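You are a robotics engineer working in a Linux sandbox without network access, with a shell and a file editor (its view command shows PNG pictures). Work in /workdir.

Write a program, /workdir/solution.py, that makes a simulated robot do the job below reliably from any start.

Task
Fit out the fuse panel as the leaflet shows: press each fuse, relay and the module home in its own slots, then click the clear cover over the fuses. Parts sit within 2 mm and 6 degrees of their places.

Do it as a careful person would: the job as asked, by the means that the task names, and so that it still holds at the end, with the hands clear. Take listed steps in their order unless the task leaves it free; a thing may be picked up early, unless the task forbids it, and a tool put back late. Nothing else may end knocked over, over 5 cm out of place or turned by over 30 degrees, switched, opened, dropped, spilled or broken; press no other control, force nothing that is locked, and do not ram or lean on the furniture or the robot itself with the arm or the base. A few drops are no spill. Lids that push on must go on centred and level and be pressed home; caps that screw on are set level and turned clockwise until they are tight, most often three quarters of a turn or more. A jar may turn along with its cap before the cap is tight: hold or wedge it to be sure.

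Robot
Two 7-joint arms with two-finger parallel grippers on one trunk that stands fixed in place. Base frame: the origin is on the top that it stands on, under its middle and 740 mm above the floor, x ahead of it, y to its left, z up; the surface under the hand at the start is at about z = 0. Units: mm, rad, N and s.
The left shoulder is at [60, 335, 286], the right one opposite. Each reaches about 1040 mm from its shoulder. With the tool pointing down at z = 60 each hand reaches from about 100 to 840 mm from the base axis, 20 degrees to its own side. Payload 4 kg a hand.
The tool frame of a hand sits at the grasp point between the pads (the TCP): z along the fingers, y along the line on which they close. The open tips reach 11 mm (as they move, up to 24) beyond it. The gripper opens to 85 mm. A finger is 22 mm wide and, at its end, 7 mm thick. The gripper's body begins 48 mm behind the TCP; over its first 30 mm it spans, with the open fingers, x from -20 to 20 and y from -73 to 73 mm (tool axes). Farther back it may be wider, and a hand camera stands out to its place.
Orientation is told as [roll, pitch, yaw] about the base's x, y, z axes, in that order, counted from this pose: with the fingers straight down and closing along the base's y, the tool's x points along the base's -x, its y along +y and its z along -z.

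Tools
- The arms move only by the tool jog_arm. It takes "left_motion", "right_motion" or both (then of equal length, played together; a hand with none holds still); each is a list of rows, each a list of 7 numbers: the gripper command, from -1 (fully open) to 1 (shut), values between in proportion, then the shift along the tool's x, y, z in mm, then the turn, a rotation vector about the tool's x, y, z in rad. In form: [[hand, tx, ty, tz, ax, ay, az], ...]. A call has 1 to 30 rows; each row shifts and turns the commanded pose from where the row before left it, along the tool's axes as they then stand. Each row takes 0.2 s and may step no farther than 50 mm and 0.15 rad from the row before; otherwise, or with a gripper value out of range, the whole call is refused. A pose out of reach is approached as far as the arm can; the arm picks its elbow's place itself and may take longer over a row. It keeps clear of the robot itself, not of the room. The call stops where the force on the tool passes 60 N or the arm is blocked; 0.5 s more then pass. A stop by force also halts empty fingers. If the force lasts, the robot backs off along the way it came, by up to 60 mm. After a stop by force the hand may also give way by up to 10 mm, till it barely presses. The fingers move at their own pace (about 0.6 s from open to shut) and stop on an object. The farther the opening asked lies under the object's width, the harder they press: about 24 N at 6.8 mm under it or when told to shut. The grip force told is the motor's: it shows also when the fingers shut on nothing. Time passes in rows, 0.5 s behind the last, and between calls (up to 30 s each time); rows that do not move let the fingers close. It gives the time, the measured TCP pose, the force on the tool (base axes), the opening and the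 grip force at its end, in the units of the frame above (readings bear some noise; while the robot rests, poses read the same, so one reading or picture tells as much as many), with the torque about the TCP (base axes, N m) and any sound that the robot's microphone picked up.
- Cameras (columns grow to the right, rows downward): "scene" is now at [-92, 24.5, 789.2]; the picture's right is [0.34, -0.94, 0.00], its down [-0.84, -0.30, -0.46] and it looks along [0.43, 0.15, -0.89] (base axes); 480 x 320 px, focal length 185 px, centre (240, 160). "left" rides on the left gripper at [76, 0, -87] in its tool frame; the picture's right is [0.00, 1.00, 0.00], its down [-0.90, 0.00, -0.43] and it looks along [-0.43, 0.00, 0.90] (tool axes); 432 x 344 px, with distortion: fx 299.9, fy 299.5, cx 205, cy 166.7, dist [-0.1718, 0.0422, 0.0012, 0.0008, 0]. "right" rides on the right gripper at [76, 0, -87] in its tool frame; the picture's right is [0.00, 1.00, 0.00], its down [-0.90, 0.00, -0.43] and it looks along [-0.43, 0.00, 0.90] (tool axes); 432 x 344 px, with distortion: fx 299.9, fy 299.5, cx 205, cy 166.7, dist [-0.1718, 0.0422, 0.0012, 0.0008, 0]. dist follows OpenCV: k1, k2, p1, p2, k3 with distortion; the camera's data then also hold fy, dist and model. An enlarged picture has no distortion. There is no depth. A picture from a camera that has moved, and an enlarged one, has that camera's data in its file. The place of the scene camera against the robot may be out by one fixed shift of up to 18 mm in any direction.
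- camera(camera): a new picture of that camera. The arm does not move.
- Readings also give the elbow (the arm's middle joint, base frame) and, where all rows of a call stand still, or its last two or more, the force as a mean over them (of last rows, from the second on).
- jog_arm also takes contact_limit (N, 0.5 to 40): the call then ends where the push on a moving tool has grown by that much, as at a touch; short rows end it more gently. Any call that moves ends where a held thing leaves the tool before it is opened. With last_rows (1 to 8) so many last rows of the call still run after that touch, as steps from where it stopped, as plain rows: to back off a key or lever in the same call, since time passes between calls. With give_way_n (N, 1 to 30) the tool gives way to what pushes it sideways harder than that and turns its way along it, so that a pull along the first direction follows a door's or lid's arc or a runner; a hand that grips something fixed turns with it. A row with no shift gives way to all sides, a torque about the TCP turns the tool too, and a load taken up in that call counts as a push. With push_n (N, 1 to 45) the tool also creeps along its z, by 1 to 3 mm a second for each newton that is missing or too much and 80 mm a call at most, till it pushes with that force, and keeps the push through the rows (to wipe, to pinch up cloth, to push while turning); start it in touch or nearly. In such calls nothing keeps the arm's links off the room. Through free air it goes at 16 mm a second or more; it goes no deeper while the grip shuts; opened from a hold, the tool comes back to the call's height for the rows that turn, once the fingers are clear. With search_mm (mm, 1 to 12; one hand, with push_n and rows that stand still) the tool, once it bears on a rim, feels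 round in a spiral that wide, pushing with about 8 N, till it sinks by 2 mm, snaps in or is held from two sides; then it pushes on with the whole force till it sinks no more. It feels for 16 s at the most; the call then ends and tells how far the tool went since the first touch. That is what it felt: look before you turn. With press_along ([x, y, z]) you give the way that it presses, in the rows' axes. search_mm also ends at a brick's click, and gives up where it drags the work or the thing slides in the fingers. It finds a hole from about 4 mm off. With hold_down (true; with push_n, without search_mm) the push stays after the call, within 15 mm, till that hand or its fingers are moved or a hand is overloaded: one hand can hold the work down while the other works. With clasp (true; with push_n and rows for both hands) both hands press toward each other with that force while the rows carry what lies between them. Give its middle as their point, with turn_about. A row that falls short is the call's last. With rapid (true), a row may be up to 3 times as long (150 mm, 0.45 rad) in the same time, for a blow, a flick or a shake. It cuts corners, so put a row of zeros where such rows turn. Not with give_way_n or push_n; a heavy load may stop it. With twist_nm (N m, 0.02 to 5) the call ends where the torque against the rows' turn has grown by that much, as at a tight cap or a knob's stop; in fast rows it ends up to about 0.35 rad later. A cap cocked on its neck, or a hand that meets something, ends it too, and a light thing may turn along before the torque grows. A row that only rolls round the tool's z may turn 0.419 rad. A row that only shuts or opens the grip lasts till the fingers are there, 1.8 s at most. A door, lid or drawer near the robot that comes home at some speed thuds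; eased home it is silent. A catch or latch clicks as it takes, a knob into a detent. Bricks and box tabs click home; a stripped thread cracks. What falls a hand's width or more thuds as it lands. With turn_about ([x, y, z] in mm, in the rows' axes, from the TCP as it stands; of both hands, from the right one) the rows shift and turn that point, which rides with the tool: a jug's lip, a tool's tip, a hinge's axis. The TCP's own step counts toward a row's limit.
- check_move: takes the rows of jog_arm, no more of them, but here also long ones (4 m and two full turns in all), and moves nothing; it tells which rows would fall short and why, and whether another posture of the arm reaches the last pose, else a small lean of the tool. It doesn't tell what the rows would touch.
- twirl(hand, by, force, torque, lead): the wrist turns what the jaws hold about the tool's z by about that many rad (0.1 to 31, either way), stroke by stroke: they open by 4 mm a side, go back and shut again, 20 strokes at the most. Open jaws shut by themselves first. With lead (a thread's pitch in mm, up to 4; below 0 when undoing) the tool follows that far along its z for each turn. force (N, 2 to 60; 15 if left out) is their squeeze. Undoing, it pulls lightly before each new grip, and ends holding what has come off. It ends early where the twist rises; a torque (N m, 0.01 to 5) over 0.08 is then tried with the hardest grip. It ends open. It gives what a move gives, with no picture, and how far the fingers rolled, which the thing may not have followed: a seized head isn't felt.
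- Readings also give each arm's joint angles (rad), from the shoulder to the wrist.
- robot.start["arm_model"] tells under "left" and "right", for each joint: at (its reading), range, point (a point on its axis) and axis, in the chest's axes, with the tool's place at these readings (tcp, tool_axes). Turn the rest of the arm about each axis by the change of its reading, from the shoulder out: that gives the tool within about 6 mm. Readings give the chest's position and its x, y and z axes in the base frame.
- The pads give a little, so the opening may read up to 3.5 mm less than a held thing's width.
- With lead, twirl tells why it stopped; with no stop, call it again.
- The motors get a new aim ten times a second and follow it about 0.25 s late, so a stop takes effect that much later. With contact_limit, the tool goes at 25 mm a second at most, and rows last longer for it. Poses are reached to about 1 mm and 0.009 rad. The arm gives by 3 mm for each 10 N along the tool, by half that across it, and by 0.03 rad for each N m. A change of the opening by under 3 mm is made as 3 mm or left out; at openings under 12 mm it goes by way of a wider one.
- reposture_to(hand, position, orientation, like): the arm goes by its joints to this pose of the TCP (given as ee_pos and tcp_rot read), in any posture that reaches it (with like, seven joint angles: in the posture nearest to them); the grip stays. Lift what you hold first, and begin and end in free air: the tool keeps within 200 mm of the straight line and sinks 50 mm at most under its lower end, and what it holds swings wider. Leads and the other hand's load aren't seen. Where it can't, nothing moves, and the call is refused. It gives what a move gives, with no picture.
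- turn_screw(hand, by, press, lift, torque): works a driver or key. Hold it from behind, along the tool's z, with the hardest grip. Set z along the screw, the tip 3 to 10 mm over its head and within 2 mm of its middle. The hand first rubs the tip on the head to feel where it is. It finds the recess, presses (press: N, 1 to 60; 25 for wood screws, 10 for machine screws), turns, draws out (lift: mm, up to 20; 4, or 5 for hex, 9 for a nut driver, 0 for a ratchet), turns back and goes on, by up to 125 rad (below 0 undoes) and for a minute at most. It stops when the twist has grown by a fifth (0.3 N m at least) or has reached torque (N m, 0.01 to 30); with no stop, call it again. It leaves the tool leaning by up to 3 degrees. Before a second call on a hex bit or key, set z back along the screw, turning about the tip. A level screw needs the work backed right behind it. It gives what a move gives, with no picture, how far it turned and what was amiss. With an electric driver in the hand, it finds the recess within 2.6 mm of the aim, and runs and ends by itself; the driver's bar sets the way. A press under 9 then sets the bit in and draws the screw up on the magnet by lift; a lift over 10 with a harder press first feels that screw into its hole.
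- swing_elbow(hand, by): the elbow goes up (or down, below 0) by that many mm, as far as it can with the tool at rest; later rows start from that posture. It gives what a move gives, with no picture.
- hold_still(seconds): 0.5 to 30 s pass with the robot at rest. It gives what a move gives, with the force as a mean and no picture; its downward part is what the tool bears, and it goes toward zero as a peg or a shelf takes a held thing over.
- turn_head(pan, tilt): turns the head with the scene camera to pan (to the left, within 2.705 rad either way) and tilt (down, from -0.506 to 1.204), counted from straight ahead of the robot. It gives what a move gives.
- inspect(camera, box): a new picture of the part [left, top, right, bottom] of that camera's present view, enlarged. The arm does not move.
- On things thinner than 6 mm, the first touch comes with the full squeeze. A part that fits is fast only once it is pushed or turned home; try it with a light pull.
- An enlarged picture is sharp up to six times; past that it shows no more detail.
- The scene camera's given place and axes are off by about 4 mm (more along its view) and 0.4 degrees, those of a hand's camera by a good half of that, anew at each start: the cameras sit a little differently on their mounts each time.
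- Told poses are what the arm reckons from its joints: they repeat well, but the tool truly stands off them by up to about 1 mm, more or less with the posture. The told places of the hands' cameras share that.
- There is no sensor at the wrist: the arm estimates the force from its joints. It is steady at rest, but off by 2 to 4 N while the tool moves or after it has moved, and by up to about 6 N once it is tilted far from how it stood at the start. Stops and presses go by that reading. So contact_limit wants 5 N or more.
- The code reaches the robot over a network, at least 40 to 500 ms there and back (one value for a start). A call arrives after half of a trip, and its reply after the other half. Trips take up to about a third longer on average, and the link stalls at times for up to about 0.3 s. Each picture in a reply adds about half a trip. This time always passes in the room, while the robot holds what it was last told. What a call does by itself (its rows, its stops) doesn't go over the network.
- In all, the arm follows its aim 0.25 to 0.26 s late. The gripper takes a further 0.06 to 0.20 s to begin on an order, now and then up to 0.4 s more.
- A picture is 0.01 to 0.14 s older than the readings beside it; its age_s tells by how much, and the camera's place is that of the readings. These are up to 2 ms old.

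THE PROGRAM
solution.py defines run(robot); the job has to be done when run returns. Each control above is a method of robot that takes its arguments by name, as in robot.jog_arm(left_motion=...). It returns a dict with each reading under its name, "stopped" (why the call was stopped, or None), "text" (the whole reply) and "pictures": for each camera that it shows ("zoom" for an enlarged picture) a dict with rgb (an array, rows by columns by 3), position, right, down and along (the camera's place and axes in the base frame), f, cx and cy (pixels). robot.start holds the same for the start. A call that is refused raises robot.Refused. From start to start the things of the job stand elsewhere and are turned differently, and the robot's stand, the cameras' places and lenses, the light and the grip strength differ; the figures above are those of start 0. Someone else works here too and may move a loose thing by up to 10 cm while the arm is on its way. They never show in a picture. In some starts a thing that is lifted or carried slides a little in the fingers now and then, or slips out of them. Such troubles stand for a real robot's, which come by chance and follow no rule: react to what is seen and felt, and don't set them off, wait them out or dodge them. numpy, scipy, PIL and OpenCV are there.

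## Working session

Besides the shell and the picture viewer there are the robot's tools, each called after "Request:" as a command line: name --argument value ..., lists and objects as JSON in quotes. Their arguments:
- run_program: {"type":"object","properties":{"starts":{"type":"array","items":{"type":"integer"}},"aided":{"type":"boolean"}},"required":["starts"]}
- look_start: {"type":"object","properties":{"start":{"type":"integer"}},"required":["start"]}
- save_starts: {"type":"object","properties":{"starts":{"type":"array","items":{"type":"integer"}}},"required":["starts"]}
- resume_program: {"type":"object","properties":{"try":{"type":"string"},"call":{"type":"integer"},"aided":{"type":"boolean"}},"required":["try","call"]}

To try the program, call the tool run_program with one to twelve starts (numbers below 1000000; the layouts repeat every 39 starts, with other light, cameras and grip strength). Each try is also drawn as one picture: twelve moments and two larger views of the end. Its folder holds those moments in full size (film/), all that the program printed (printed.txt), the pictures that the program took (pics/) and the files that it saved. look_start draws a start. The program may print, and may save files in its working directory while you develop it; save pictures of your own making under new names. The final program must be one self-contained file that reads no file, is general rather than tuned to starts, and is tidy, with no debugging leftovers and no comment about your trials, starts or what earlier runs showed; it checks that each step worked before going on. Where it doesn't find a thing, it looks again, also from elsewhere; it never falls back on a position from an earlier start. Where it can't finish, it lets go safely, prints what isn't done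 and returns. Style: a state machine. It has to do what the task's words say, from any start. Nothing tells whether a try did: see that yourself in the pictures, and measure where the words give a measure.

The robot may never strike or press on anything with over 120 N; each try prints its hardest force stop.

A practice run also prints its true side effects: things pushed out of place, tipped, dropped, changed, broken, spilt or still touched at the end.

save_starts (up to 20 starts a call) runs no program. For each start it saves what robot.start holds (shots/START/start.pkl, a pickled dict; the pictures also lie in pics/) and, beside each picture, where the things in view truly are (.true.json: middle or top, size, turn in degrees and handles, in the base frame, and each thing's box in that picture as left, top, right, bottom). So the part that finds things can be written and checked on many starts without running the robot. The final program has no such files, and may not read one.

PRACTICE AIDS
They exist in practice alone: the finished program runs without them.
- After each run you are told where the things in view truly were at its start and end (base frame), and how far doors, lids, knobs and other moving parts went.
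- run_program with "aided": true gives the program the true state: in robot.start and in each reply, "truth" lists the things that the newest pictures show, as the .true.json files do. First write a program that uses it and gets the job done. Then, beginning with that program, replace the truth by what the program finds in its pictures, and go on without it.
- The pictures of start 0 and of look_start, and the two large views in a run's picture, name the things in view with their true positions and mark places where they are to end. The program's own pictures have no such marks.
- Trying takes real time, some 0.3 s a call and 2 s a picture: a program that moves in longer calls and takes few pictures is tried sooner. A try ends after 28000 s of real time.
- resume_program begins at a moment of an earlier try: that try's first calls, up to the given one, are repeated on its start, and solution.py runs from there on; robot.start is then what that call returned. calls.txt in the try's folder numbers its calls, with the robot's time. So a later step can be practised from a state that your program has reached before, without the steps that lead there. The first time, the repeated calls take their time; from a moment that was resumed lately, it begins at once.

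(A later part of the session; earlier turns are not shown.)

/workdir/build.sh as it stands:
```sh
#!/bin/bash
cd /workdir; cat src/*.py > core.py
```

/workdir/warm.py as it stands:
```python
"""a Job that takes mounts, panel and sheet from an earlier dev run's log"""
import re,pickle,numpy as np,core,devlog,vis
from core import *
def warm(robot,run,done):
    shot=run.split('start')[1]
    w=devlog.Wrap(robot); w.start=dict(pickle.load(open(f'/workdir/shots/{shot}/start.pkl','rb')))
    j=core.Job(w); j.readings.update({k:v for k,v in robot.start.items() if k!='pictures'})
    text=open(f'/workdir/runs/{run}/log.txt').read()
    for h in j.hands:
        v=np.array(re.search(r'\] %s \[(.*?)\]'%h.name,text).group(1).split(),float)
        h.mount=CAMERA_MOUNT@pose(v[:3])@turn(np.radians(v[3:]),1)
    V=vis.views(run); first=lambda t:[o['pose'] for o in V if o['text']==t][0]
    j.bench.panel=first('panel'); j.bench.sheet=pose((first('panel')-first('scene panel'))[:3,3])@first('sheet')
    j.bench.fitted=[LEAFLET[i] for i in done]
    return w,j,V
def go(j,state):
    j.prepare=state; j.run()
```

```bash
cd /workdir && ls && ./build.sh && python final.py && wc -l solution.py
```

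```text
__pycache__
build.sh
col.py
col2.py
col3.py
col4.py
core.py
cov.py
dev.py
dev_drop.py
dev_hang.py
dev_main.py
dev_resume.py
dev_skill.py
dev_views.py
devlog.py
dl.sh
e.py
e1.py
e2.py
e3.py
ed.py
endview.py
fake.py
final.py
foot.py
geo.py
hues.py
lg.sh
mont.py
mounts.pkl
near.py
ov.sh
pads.pkl
pads.py
pads2.py
pads3.py
pads4.py
pc.pkl
pcov.py
pics
rib.py
rib2.py
rib3.py
rib4.py
rib5.py
rib6.py
rib7.py
rib8.py
rib9.py
ribrows.pkl
runs
sb.sh
sbs.sh
sheet.py
shots
sock.py
sol_v1.py
sol_v2.py
sol_v3.py
solution.py
sp.py
sp2.py
sq.sh
src
st2.py
start0
stats.py
t1.py
t10.py
t11.py
t2.py
t3.py
t4.py
t5.py
t6.py
t7.py
t9.py
t_drag.py
tr.py
v
vis.py
warm.py
LONG 1543 124 and thing.colour in colours_of(kind) and not known and (kind is not COVER or ben
2031 lines
2030 solution.py
```

```bash
cd /workdir && sed -n 1,420p solution.py
```

```text
"""Fits out the fuse panel.

The parts lie on their sides. One hand picks a part up from above and offers it to the other, which takes it by its
top, plugs it in and presses it home. Every pose comes from fitting a solid model of the thing to picture edges.
Poses are 4 x 4 matrices; lengths are in mm, angles in rad.
"""
import collections
import copy
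import functools
import itertools
import re

import cv2
import numpy as np
from scipy.spatial.transform import Rotation

PI = np.pi
X, Y, Z = np.eye(3)


# ---------------------------------------------------------------------------------------------------------- poses

def pose(place=(0, 0, 0), axes=None):
    matrix = np.eye(4)
    matrix[:3, 3] = place
    if axes is not None:
        matrix[:3, :3] = axes
    return matrix


def shift(x=0.0, y=0.0, z=0.0):
    return pose((x, y, z))


def turn(axis, angle):
    return pose(axes=Rotation.from_rotvec(np.asarray(axis, float) * angle).as_matrix())


def frame(place, x_axis, z_axis):
    """The pose with this z axis whose x axis comes nearest to the given one."""
    z_axis = unit(z_axis)
    y_axis = unit(np.cross(z_axis, x_axis))
    return pose(place, np.column_stack([np.cross(y_axis, z_axis), y_axis, z_axis]))


def pointing_down(place, heading):
    """The pose of a tool that points down, with its x axis (the camera's side) toward the heading."""
    return frame(place, toward(heading), -Z)


def toward(heading):
    return np.array([np.cos(heading), np.sin(heading), 0.0])


def heading_of(vector):
    return np.arctan2(vector[1], vector[0])


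def inverse(matrix):
    return pose(-matrix[:3, :3].T @ matrix[:3, 3], matrix[:3, :3].T)


def apply(matrix, points):
    return np.asarray(points, float) @ matrix[:3, :3].T + matrix[:3, 3]


def rotvec(axes):
    return Rotation.from_matrix(axes[:3, :3]).as_rotvec()


def length(vectors):
    return np.linalg.norm(vectors, axis=-1)


def unit(vectors):
    vectors = np.asarray(vectors, float)
    return vectors / np.maximum(length(vectors), 1e-9)[..., None]


def wrap(angle):
    return (angle + PI) % (2 * PI) - PI


def apart(a, b, point=(0, 0, 0)):
    """How far a point of a body lies apart in two poses, and the angle between them."""
    return length(apply(a, point) - apply(b, point)), length(rotvec(a[:3, :3].T @ b[:3, :3]))


# --------------------------------------------------------------------------------------------------- solid models

class Shape:
    """Convex solids and flat marks, with sample points along all their edges. `rolling` tells how freely a round
    thing may be turned about its z axis; the key edges of a `clear` thing show through it."""

    def __init__(self, spacing, rolling=0.0, clear=False):
        self.spacing, self.rolling, self.clear = spacing, rolling, clear
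        self.samples = np.zeros((0, 16))
        self.planes = np.zeros((0, 4))
        self.first_plane = []
        self.corners = np.zeros((0, 3))

    def edge(self, a, b, normal_a, normal_b, radius=0.0, smooth=False, weight=1.0, key=False):
        """Adds sample rows: the point, the edge's direction, its two faces' normals, radius, smooth, weight, key."""
        span = length(b - a)
        count = max(1, int((span - 2 * radius) / self.spacing + 0.51))
        along = radius + (np.arange(count) + 0.5) / count * (span - 2 * radius)
        weight *= min(1.0, span / self.spacing)
        rest = np.r_[(b - a) / span, normal_a, normal_b, radius, smooth, weight, key]
        rows = np.column_stack([a + along[:, None] * (b - a) / span, np.tile(rest, (count, 1))])
        self.samples = np.vstack([self.samples, rows])

    def solid(self, low, high, smooth=False, **style):
        """The hull of two matching rings of corners; a smooth one shows its side edges only as an outline."""
        low, high = np.asarray(low, float), np.asarray(high, float)
        middle = (low.mean(0) + high.mean(0)) / 2
        lid = np.cross(low[1] - low[0], low[2] - low[1])
        normals = unit(np.vstack([np.cross(np.roll(low, -1, 0) - low, high - low), lid, lid]))
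        anchors = np.vstack([low, low[0], high[0]])
        normals *= np.sign(((anchors - middle) * normals).sum(1))[:, None]
        self.first_plane.append(len(self.planes))
        self.planes = np.vstack([self.planes, np.column_stack([normals, (anchors * normals).sum(1)])])
        if style.get("weight", 1) > 0:
            self.corners = np.vstack([self.corners, low, high])
        for i in range(len(low)):
            j = (i + 1) % len(low)
            self.edge(low[i], low[j], normals[i], normals[-2], **style)
            self.edge(high[i], high[j], normals[i], normals[-1], **style)
            self.edge(low[j], high[j], normals[i], normals[j], smooth=smooth, **style)
        return self

    def box(self, size_x, size_y, bottom, top, x=0.0, y=0.0, **style):
        return self.solid(rectangle(size_x, size_y, bottom, x, y), rectangle(size_x, size_y, top, x, y), **style)

    def cone(self, low_radius, high_radius, bottom, top, x=0.0, y=0.0, **style):
        angles = np.arange(28) * 2 * PI / 28
        ring = np.column_stack([np.cos(angles), np.sin(angles), 0 * angles])
        return self.solid(ring * low_radius + (x, y, bottom), ring * high_radius + (x, y, top), smooth=True, **style)

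    def blade(self, x, y, across, width, reach, thickness, bevel):
        """A flat contact that points down from z = 0 and is wide along `across`."""
        half = width / 2
        outline = [(-half, 0), (-half, bevel - reach), (bevel - half, -reach),
                   (half - bevel, -reach), (half, bevel - reach), (half, 0)]
        ring = np.array([(x, y, 0) + across * side + Z * depth for side, depth in outline])
        offset = np.cross(across, Z) * thickness / 2
        return self.solid(ring - offset, ring + offset, key=True)

    def mark(self, size_x, size_y, z, x=0.0, y=0.0, **style):
        ring = rectangle(size_x, size_y, z, x, y)
        for i in range(4):
            self.edge(ring[i - 1], ring[i], Z, Z, **style)
        return self

    def include(self, other, place):
        """Adds another shape, shifted to a place; its edges count as plain ones at this shape's spacing."""
        samples, planes = other.samples.copy(), other.planes.copy()
        samples[:, :3] += place
        samples[:, 14:] *= (other.spacing / self.spacing, 0)
        planes[:, 3] += planes[:, :3] @ place
        self.first_plane += [len(self.planes) + first for first in other.first_plane]
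        self.samples, self.planes = np.vstack([self.samples, samples]), np.vstack([self.planes, planes])

    @property
    def middle(self):
        return (self.corners.min(0) + self.corners.max(0)) / 2

    def crossings(self, points, ways, margin=0.0):
        """How far along the rays from the points each solid, grown by the margin, is entered and left."""
        slope = ways @ self.planes[:, :3].T
        slope[np.abs(slope) < 1e-9] = 1e-9
        reach = (self.planes[:, 3] + margin - 0.02 - points @ self.planes[:, :3].T) / slope
        return (np.maximum.reduceat(np.where(slope < 0, reach, 0), self.first_plane, axis=1),
                np.minimum.reduceat(np.where(slope > 0, reach, 1e6), self.first_plane, axis=1))

    def hides(self, points, eye, margin=0.0):
        """Which points are hidden from the eye by the solids."""
        enter, leave = self.crossings(points, unit(eye - points), margin)
        return (np.minimum(leave, length(eye - points)[:, None]) - np.maximum(enter, 0) > 0.01).any(1)

    def clearance(self, points):
        """About how far each point lies outside the solids (below 0: inside)."""
        heights = points @ self.planes[:, :3].T - self.planes[:, 3]
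        return np.maximum.reduceat(heights, self.first_plane, axis=1).min(1)

    def seen_from(self, eye):
        """Points, directions, weights and key flags of the edge samples that show from the eye."""
        rows = self.samples[(self.samples[:, 14] > 0)]
        sight = eye - rows[:, :3]
        faces = ((sight * rows[:, 6:9]).sum(1) > 0).astype(int) + ((sight * rows[:, 9:12]).sum(1) > 0)
        keep = (faces == 1) | ((faces == 2) & (rows[:, 13] == 0))
        keep[keep] = ~self.hides(rows[keep, :3], eye) | (rows[keep, 15] > 0) & self.clear
        rows, sight, outline = rows[keep], sight[keep], faces[keep] == 1
        outward = rows[:, 6:9] + rows[:, 9:12]
        bend = (rows[:, 6:9] * rows[:, 9:12]).sum(1, keepdims=True)
        sideways = unit(np.cross(rows[:, 3:6], sight))
        sideways *= np.sign((sideways * outward).sum(1))[:, None]
        bulge = np.where(outline[:, None], sideways, unit(outward)) - outward / (1 + bend)
        crease = np.where(outline | (bend[:, 0] > 0.999), 1.0, 0.35)
        return rows[:, :3] + rows[:, 12:13] * bulge, rows[:, 3:6], rows[:, 14] * crease, rows[:, 15] > 0


def clearance(shape, where, others):
    """About the least distance from a shape to any of the others, given as pairs of shape and pose."""
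    least = 1e3
    for other, there in others:
        across = inverse(there) @ where
        least = min(least, other.clearance(apply(across, shape.samples[:, :3])).min(),
                    shape.clearance(apply(inverse(across), other.samples[:, :3])).min())
    return least


def room_at(points, others):
    """About how far each point lies from the nearest of some shapes, given as pairs of shape and pose."""
    return np.min([other.clearance(apply(inverse(there), points)) for other, there in others], 0)


def rectangle(size_x, size_y, z, x=0.0, y=0.0):
    return np.array([(x + i * size_x / 2, y + j * size_y / 2, z) for i, j in ((-1, -1), (1, -1), (1, 1), (-1, 1))])


# --------------------------------------------------------------------------------------- fitting models to pictures

class View:
    """An undistorted picture with its camera's pose and the things known to stand in front of it."""

    def __init__(self, picture, camera, blockers=()):
        self.rgb = np.ascontiguousarray(picture["rgb"])
        self.focal = picture["f"]
        self.centre = np.array([picture["cx"], picture["cy"]]) - 0.5
        self.camera = camera
        self.blockers = list(blockers)
        self.size = np.array(self.rgb.shape[1::-1])
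        red, green, blue = np.moveaxis(np.log(self.rgb.astype(np.float32) + 18), 2, 0)
        self.tones = np.dstack([(red + green + blue) / 3, 1.2 * (red - green), 1.2 * (blue - (red + green) / 2)])
        self.blurs = {}

    @property
    def eye(self):
        return self.camera[:3, 3]

    def moved(self, by, blockers=()):
        """The same view told in another frame, with further blockers given in that frame."""
        view = copy.copy(self)
        view.camera = by @ self.camera
        view.blockers = [(shape, by @ where) for shape, where in self.blockers] + list(blockers)
        return view

    def blurred(self, sigma):
        if sigma not in self.blurs:
            self.blurs[sigma] = cv2.GaussianBlur(self.tones, (0, 0), sigma)
        return self.blurs[sigma]

    def project(self, points):
        local = (np.asarray(points, float) - self.eye) @ self.camera[:3, :3]
        return self.centre + self.focal * local[..., :2] / np.maximum(local[..., 2:], 1)

    def pixel_size(self, points):
        return (points - self.eye) @ self.camera[:3, 2] / self.focal

    def on_level(self, pixels, height):
        """Where the rays through these pixels meet a horizontal plane."""
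        slopes = (np.asarray(pixels, float) - self.centre) / self.focal
        rays = np.concatenate([slopes, np.ones_like(slopes[..., :1])], -1) @ self.camera[:3, :3].T
        return self.eye + rays * (height - self.eye[2]) / np.minimum(rays[..., 2:], -1e-3)

    def shows(self, points, border=3):
        pixels = self.project(points)
        clear = ((pixels > border) & (pixels < self.size - 1 - border)).all(1)
        for shape, where in self.blockers:
            back = inverse(where)
            clear &= ~shape.hides(apply(back, points), apply(back, self.eye), 0.8)
        return clear

    def edges_of(self, shape, where):
        """Points, pixels, pixel normals, weights and key flags of a model's visible edge samples."""
        points, along, weights, keys = shape.seen_from(apply(inverse(where), self.eye))
        points = apply(where, points)
        clear = self.shows(points)
        points, along = points[clear], along[clear] @ where[:3, :3].T
        pixels = self.project(points)
        run = self.project(points + 0.1 * along) - pixels
        weights = weights[clear] * np.minimum(1, length(run) * 10 * self.pixel_size(points))
        return points, pixels, unit(run[:, ::-1] * (1, -1)), weights, keys[clear]

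    def find_edges(self, pixels, normals, reach):
        """For each sample the offset along its normal to the likeliest edge within reach, and its strength (0 to 1)."""
        sigma = 1.2 if reach < 9 else 2.0
        steps = np.arange(-int(reach) - 3, int(reach) + 4)
        across = pixels[:, None] + steps[:, None] * normals[:, None]
        along = normals[:, None, ::-1] * (1, -1)
        lanes = [cv2.remap(self.blurred(sigma), (across + along * side).astype(np.float32), None, cv2.INTER_LINEAR,
                           borderMode=cv2.BORDER_REPLICATE) for side in (-2, 0, 2)]
        profile = sum(lanes) / 3
        slope = length(profile[:, 2:] - profile[:, :-2])
        skew = length(lanes[2] - lanes[0])[:, 2:-2] / 2
        before, peak, after = slope[:, :-2], slope[:, 1:-1], slope[:, 2:]
        height = np.maximum(peak - 0.7 * skew, 0) * sigma / 1.2
        strength = height ** 2 / (height ** 2 + 0.035 ** 2) * ((peak >= before) & (peak > after))
        merit = strength * (height + 1e-6) ** 0.25 * np.exp(-0.5 * (steps[2:-2] / (0.6 * reach)) ** 2)
        best = np.arange(len(pixels)), merit.argmax(1)
        curve = np.maximum(2 * peak[best] - before[best] - after[best], 1e-6)
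        return steps[2:-2][best[1]] + np.clip((after[best] - before[best]) / (2 * curve), -0.5, 0.5), strength[best]


class Fit:
    """A fitted pose, with the share of its edges that the pictures bear out: of all, of the contacts' and of those
    that run across the picture."""

    def __init__(self, shape, views, where):
        self.pose = where
        rows = [np.zeros((4, 0))]
        for view in views:
            points, pixels, normals, weight, key = view.edges_of(shape, where)
            if len(points):
                slack = max(1.0, 0.22 / view.pixel_size(points).mean())
                offsets, strengths = view.find_edges(pixels, normals, 2 * slack)
                hits = strengths * np.exp(-0.5 * (offsets / slack) ** 2)
                rows.append([hits, weight, weight * key, weight * (np.abs(normals[:, 1]) > 0.8)])
        hits, *weights = np.hstack(rows)
        self.score, self.key_score, self.cross_score = weights @ hits / (np.sum(weights, 1) + (3, 1, 1))
        self.merit = self.score + 0.5 * self.key_score


def refine(shape, views, guess, spread, reach=2.0, prior=None):
    """Pulls a model onto the edges within `reach` mm. `spread` tells how far it may stray from the prior pose:
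    three shifts and three turns, along the axes of the views' frame."""
    prior = guess if prior is None else prior
    leeway = np.diag(np.asarray(spread, float) ** 2)
    leeway[3:, 3:] += shape.rolling ** 2 * np.outer(guess[:3, 2], guess[:3, 2])
    where, stiffness = guess, np.linalg.inv(leeway)
    for span in (reach, reach, reach / 2, reach / 4, 0.0):
        matches = []
        for view in views:
            points, pixels, normals, weights, _ = view.edges_of(shape, where)
            if len(points) < 4:
                continue
            size = view.pixel_size(points).mean()
            pixel_span = max(span / size, 0.35 / size, 2.5)
            offsets, strengths = view.find_edges(pixels, normals, pixel_span)
            targets = pixels + offsets[:, None] * normals
            planes = np.column_stack([normals, -((targets - view.centre) * normals).sum(1) / view.focal])
            weights = weights * strengths * min(1, 40 / weights.sum()) / max(0.1, 0.5 * size) ** 2
            matches.append((apply(inverse(where), points), unit(planes) @ view.camera[:3, :3].T,
                            np.tile(view.eye, (len(points), 1)), weights, np.full(len(points), pixel_span * size)))
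        if not matches:
            break
        local, planes, eyes, weights, spans = (np.concatenate(column) for column in zip(*matches))
        for tightness in (0.6, 0.4, 0.3):
            points, pivot = apply(where, local), apply(where, shape.middle)
            misses = ((points - eyes) * planes).sum(1)
            trust = weights / (1 + (misses / (tightness * spans)) ** 2) ** 2
            slopes = np.hstack([planes, np.cross(points - pivot, planes)])
            strayed = np.r_[pivot - apply(prior, shape.middle), rotvec(where[:3, :3] @ prior[:3, :3].T)]
            step = -np.linalg.solve(slopes.T * trust @ slopes + stiffness,
                                    slopes.T @ (trust * misses) + stiffness @ strayed)
            where = pose(pivot + step[:3]) @ turn(step[3:], 1) @ pose(-pivot) @ where
    return Fit(shape, views, where)


def edge_maps(view, shrink, border):
    """Edge strength in eight directions, on a smaller copy of the picture with an empty border."""
    small = cv2.resize(view.blurred(1.2), None, fx=shrink, fy=shrink, interpolation=cv2.INTER_AREA)
    by_x, by_y = (cv2.Sobel(small, cv2.CV_32F, i, 1 - i) / 8 for i in (1, 0))
    xx, xy, yy = (by_x * by_x).sum(2), (by_x * by_y).sum(2), (by_y * by_y).sum(2)
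    maps = []
    for angle in np.arange(8) * PI / 8:
        across = np.maximum(xx * np.cos(angle) ** 2 + xy * np.sin(2 * angle) + yy * np.sin(angle) ** 2, 0)
        height = np.maximum(np.sqrt(across) - 1.3 * np.sqrt(np.maximum(xx + yy - across, 0)), 0)
        strength = cv2.GaussianBlur((height / (height + 0.035)).astype(np.float32), (0, 0), 0.9)
        maps.append(np.pad(strength, border))
    return np.array(maps)


def search(shape, views, guesses, radius, spread, slide=Z, keep=6):
    """Slides each guessed pose by up to `radius` across the plane normal to `slide`, and refines the best ones."""
    view, grain = views[0], length(np.ptp(shape.corners, axis=0)) / 70
    size = view.pixel_size(apply(guesses[0], shape.middle))
    shrink = min(1.0, size / grain)
    border = int(radius * shrink / size) + 2
    maps = edge_maps(view, shrink, border)
    moves = np.array([move for move in itertools.product(range(1 - border, border), repeat=2)
                      if np.hypot(*move) < border])
    ranked = []
    for guess in guesses:
        _, pixels, normals, weights, _ = view.edges_of(shape, guess)
        if weights.sum() < 8:
            continue
        cells = np.round((pixels + 0.5) * shrink - 0.5).astype(int) + border
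        sectors = np.round(np.arctan2(normals[:, 1], normals[:, 0]) * 8 / PI).astype(int) % 8
        index = (sectors * maps.shape[1] + cells[:, 1]) * maps.shape[2] + cells[:, 0]
        scores = weights @ maps.take(index[:, None] + moves @ (1, maps.shape[2]), mode="clip") / weights.sum()
        middle = apply(guess, shape.middle)
        ray = view.camera[:3, :3] @ np.r_[(view.project(middle) + moves[scores.argmax()] / shrink - view.centre)
                                          / view.focal, 1]
        landed = view.eye + ray * ((middle - view.eye) @ slide) / (ray @ slide)
        ranked.append((scores.max(), pose(landed - middle) @ guess))
    ranked.sort(key=lambda entry: -entry[0])
    fits = [refine(shape, views, guess, spread, 3 * grain) for _, guess in ranked[:keep]]
    return sorted(fits, key=lambda fit: -fit.merit) or [Fit(shape, [], guesses[0])]


# ------------------------------------------------------------------------------------------- the things of the job
# A part's frame lies in the middle of its seating face, z up, x and y along the panel's axes when it is plugged in.

RELAY_BLADES = ((0, 8.4, X), (0, -8.4, X), (-8.4, 0, X), (8, 0, Y))
FLASHER_BLADES = ((-2, 7.5, X), (-2, -7.5, X), (7, 0, Y))
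FUSE_BLADES = ((0, 4.65, Y), (0, -4.65, Y))
MODULE_PLUGS = ((10, 20), (-14, 11))
PANEL_TOP, BLOCK_TOP, BLOCK_PLACE = 22.0, 29.0, (-29, 45)
HOLE_DEPTH, WIDE_SOCKET = 12.0, (-25, -46, PANEL_TOP)


class Kind:
    """What is known of one sort of part: its model, its body's size, how far its contacts reach, the turns about its
    axis in which it may lie, how much of its body the picking and the plugging hand cover, and how far from home its
    seat begins to resist."""

    def __init__(self, shape, size, reach, rolls, pick_cover, plug_cover, stall):
        self.shape, self.size, self.reach, self.rolls = shape, np.array(size, float), reach, rolls
        self.pick_cover, self.plug_cover, self.stall = pick_cover, plug_cover, stall
```

```bash
cd /workdir && grep -n "kind is not COVER or ben" src/*.py; cat final.py
```

```text
src/80_job.py:231:                and thing.colour in colours_of(kind) and not known and (kind is not COVER or bench.may_be_cover(fit, view)))
"""core.py without the dev hooks -> solution.py"""
import ast,re,subprocess
subprocess.run('./build.sh')
src=open('core.py').read(); lines=src.split('\n'); drop=set()
for n in ast.walk(ast.parse(src)):
    if isinstance(n,ast.Expr) and isinstance(n.value,ast.Call) and getattr(n.value.func,'id','') in('log','note','show'):
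        drop|=set(range(n.lineno-1,n.end_lineno))
    if isinstance(n,ast.Assign) and re.match(r'(LAST|NAMES)\b',lines[n.lineno-1].strip()):
        drop|=set(range(n.lineno-1,n.end_lineno))
out='\n'.join(l for i,l in enumerate(lines) if i not in drop).rstrip()+'\n'
ast.parse(out)
for w in ('LAST','NAMES','truth','vec(','log(','note('):
    for l in out.split('\n'):
        if re.search(r'(?<![\w.])'+re.escape(w),l): print('LEFT:',l)
for i,l in enumerate(out.split('\n')):
    if len(l)>120: print('LONG',i+1,len(l),l.strip()[:80])
open('solution.py','w').write(out); print(len(out.split('\n')),'lines')
# unused names
t=ast.parse(out); words=re.findall(r'\w+',out)
import collections; c=collections.Counter(words)
for n in ast.walk(t):
    if isinstance(n,(ast.FunctionDef,ast.ClassDef)) and c[n.name]<2 and not n.name.startswith('__'): print('unused',n.name)
    if isinstance(n,ast.Name) and isinstance(n.ctx,ast.Store) and c[n.id]<2: print('unused',n.id)
    if isinstance(n,ast.Attribute) and isinstance(n.ctx,ast.Store) and c[n.attr]<2: print('unused',n.attr)
    if isinstance(n,ast.FunctionDef):
        st={m.id for m in ast.walk(n) if isinstance(m,ast.Name) and isinstance(m.ctx,ast.Store)}|{a.arg for a in n.args.args}
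        ld={m.id for m in ast.walk(n) if isinstance(m,ast.Name) and isinstance(m.ctx,ast.Load)}
        for v in st-ld-{'_','self'}: print('unused local',n.name,v)
```

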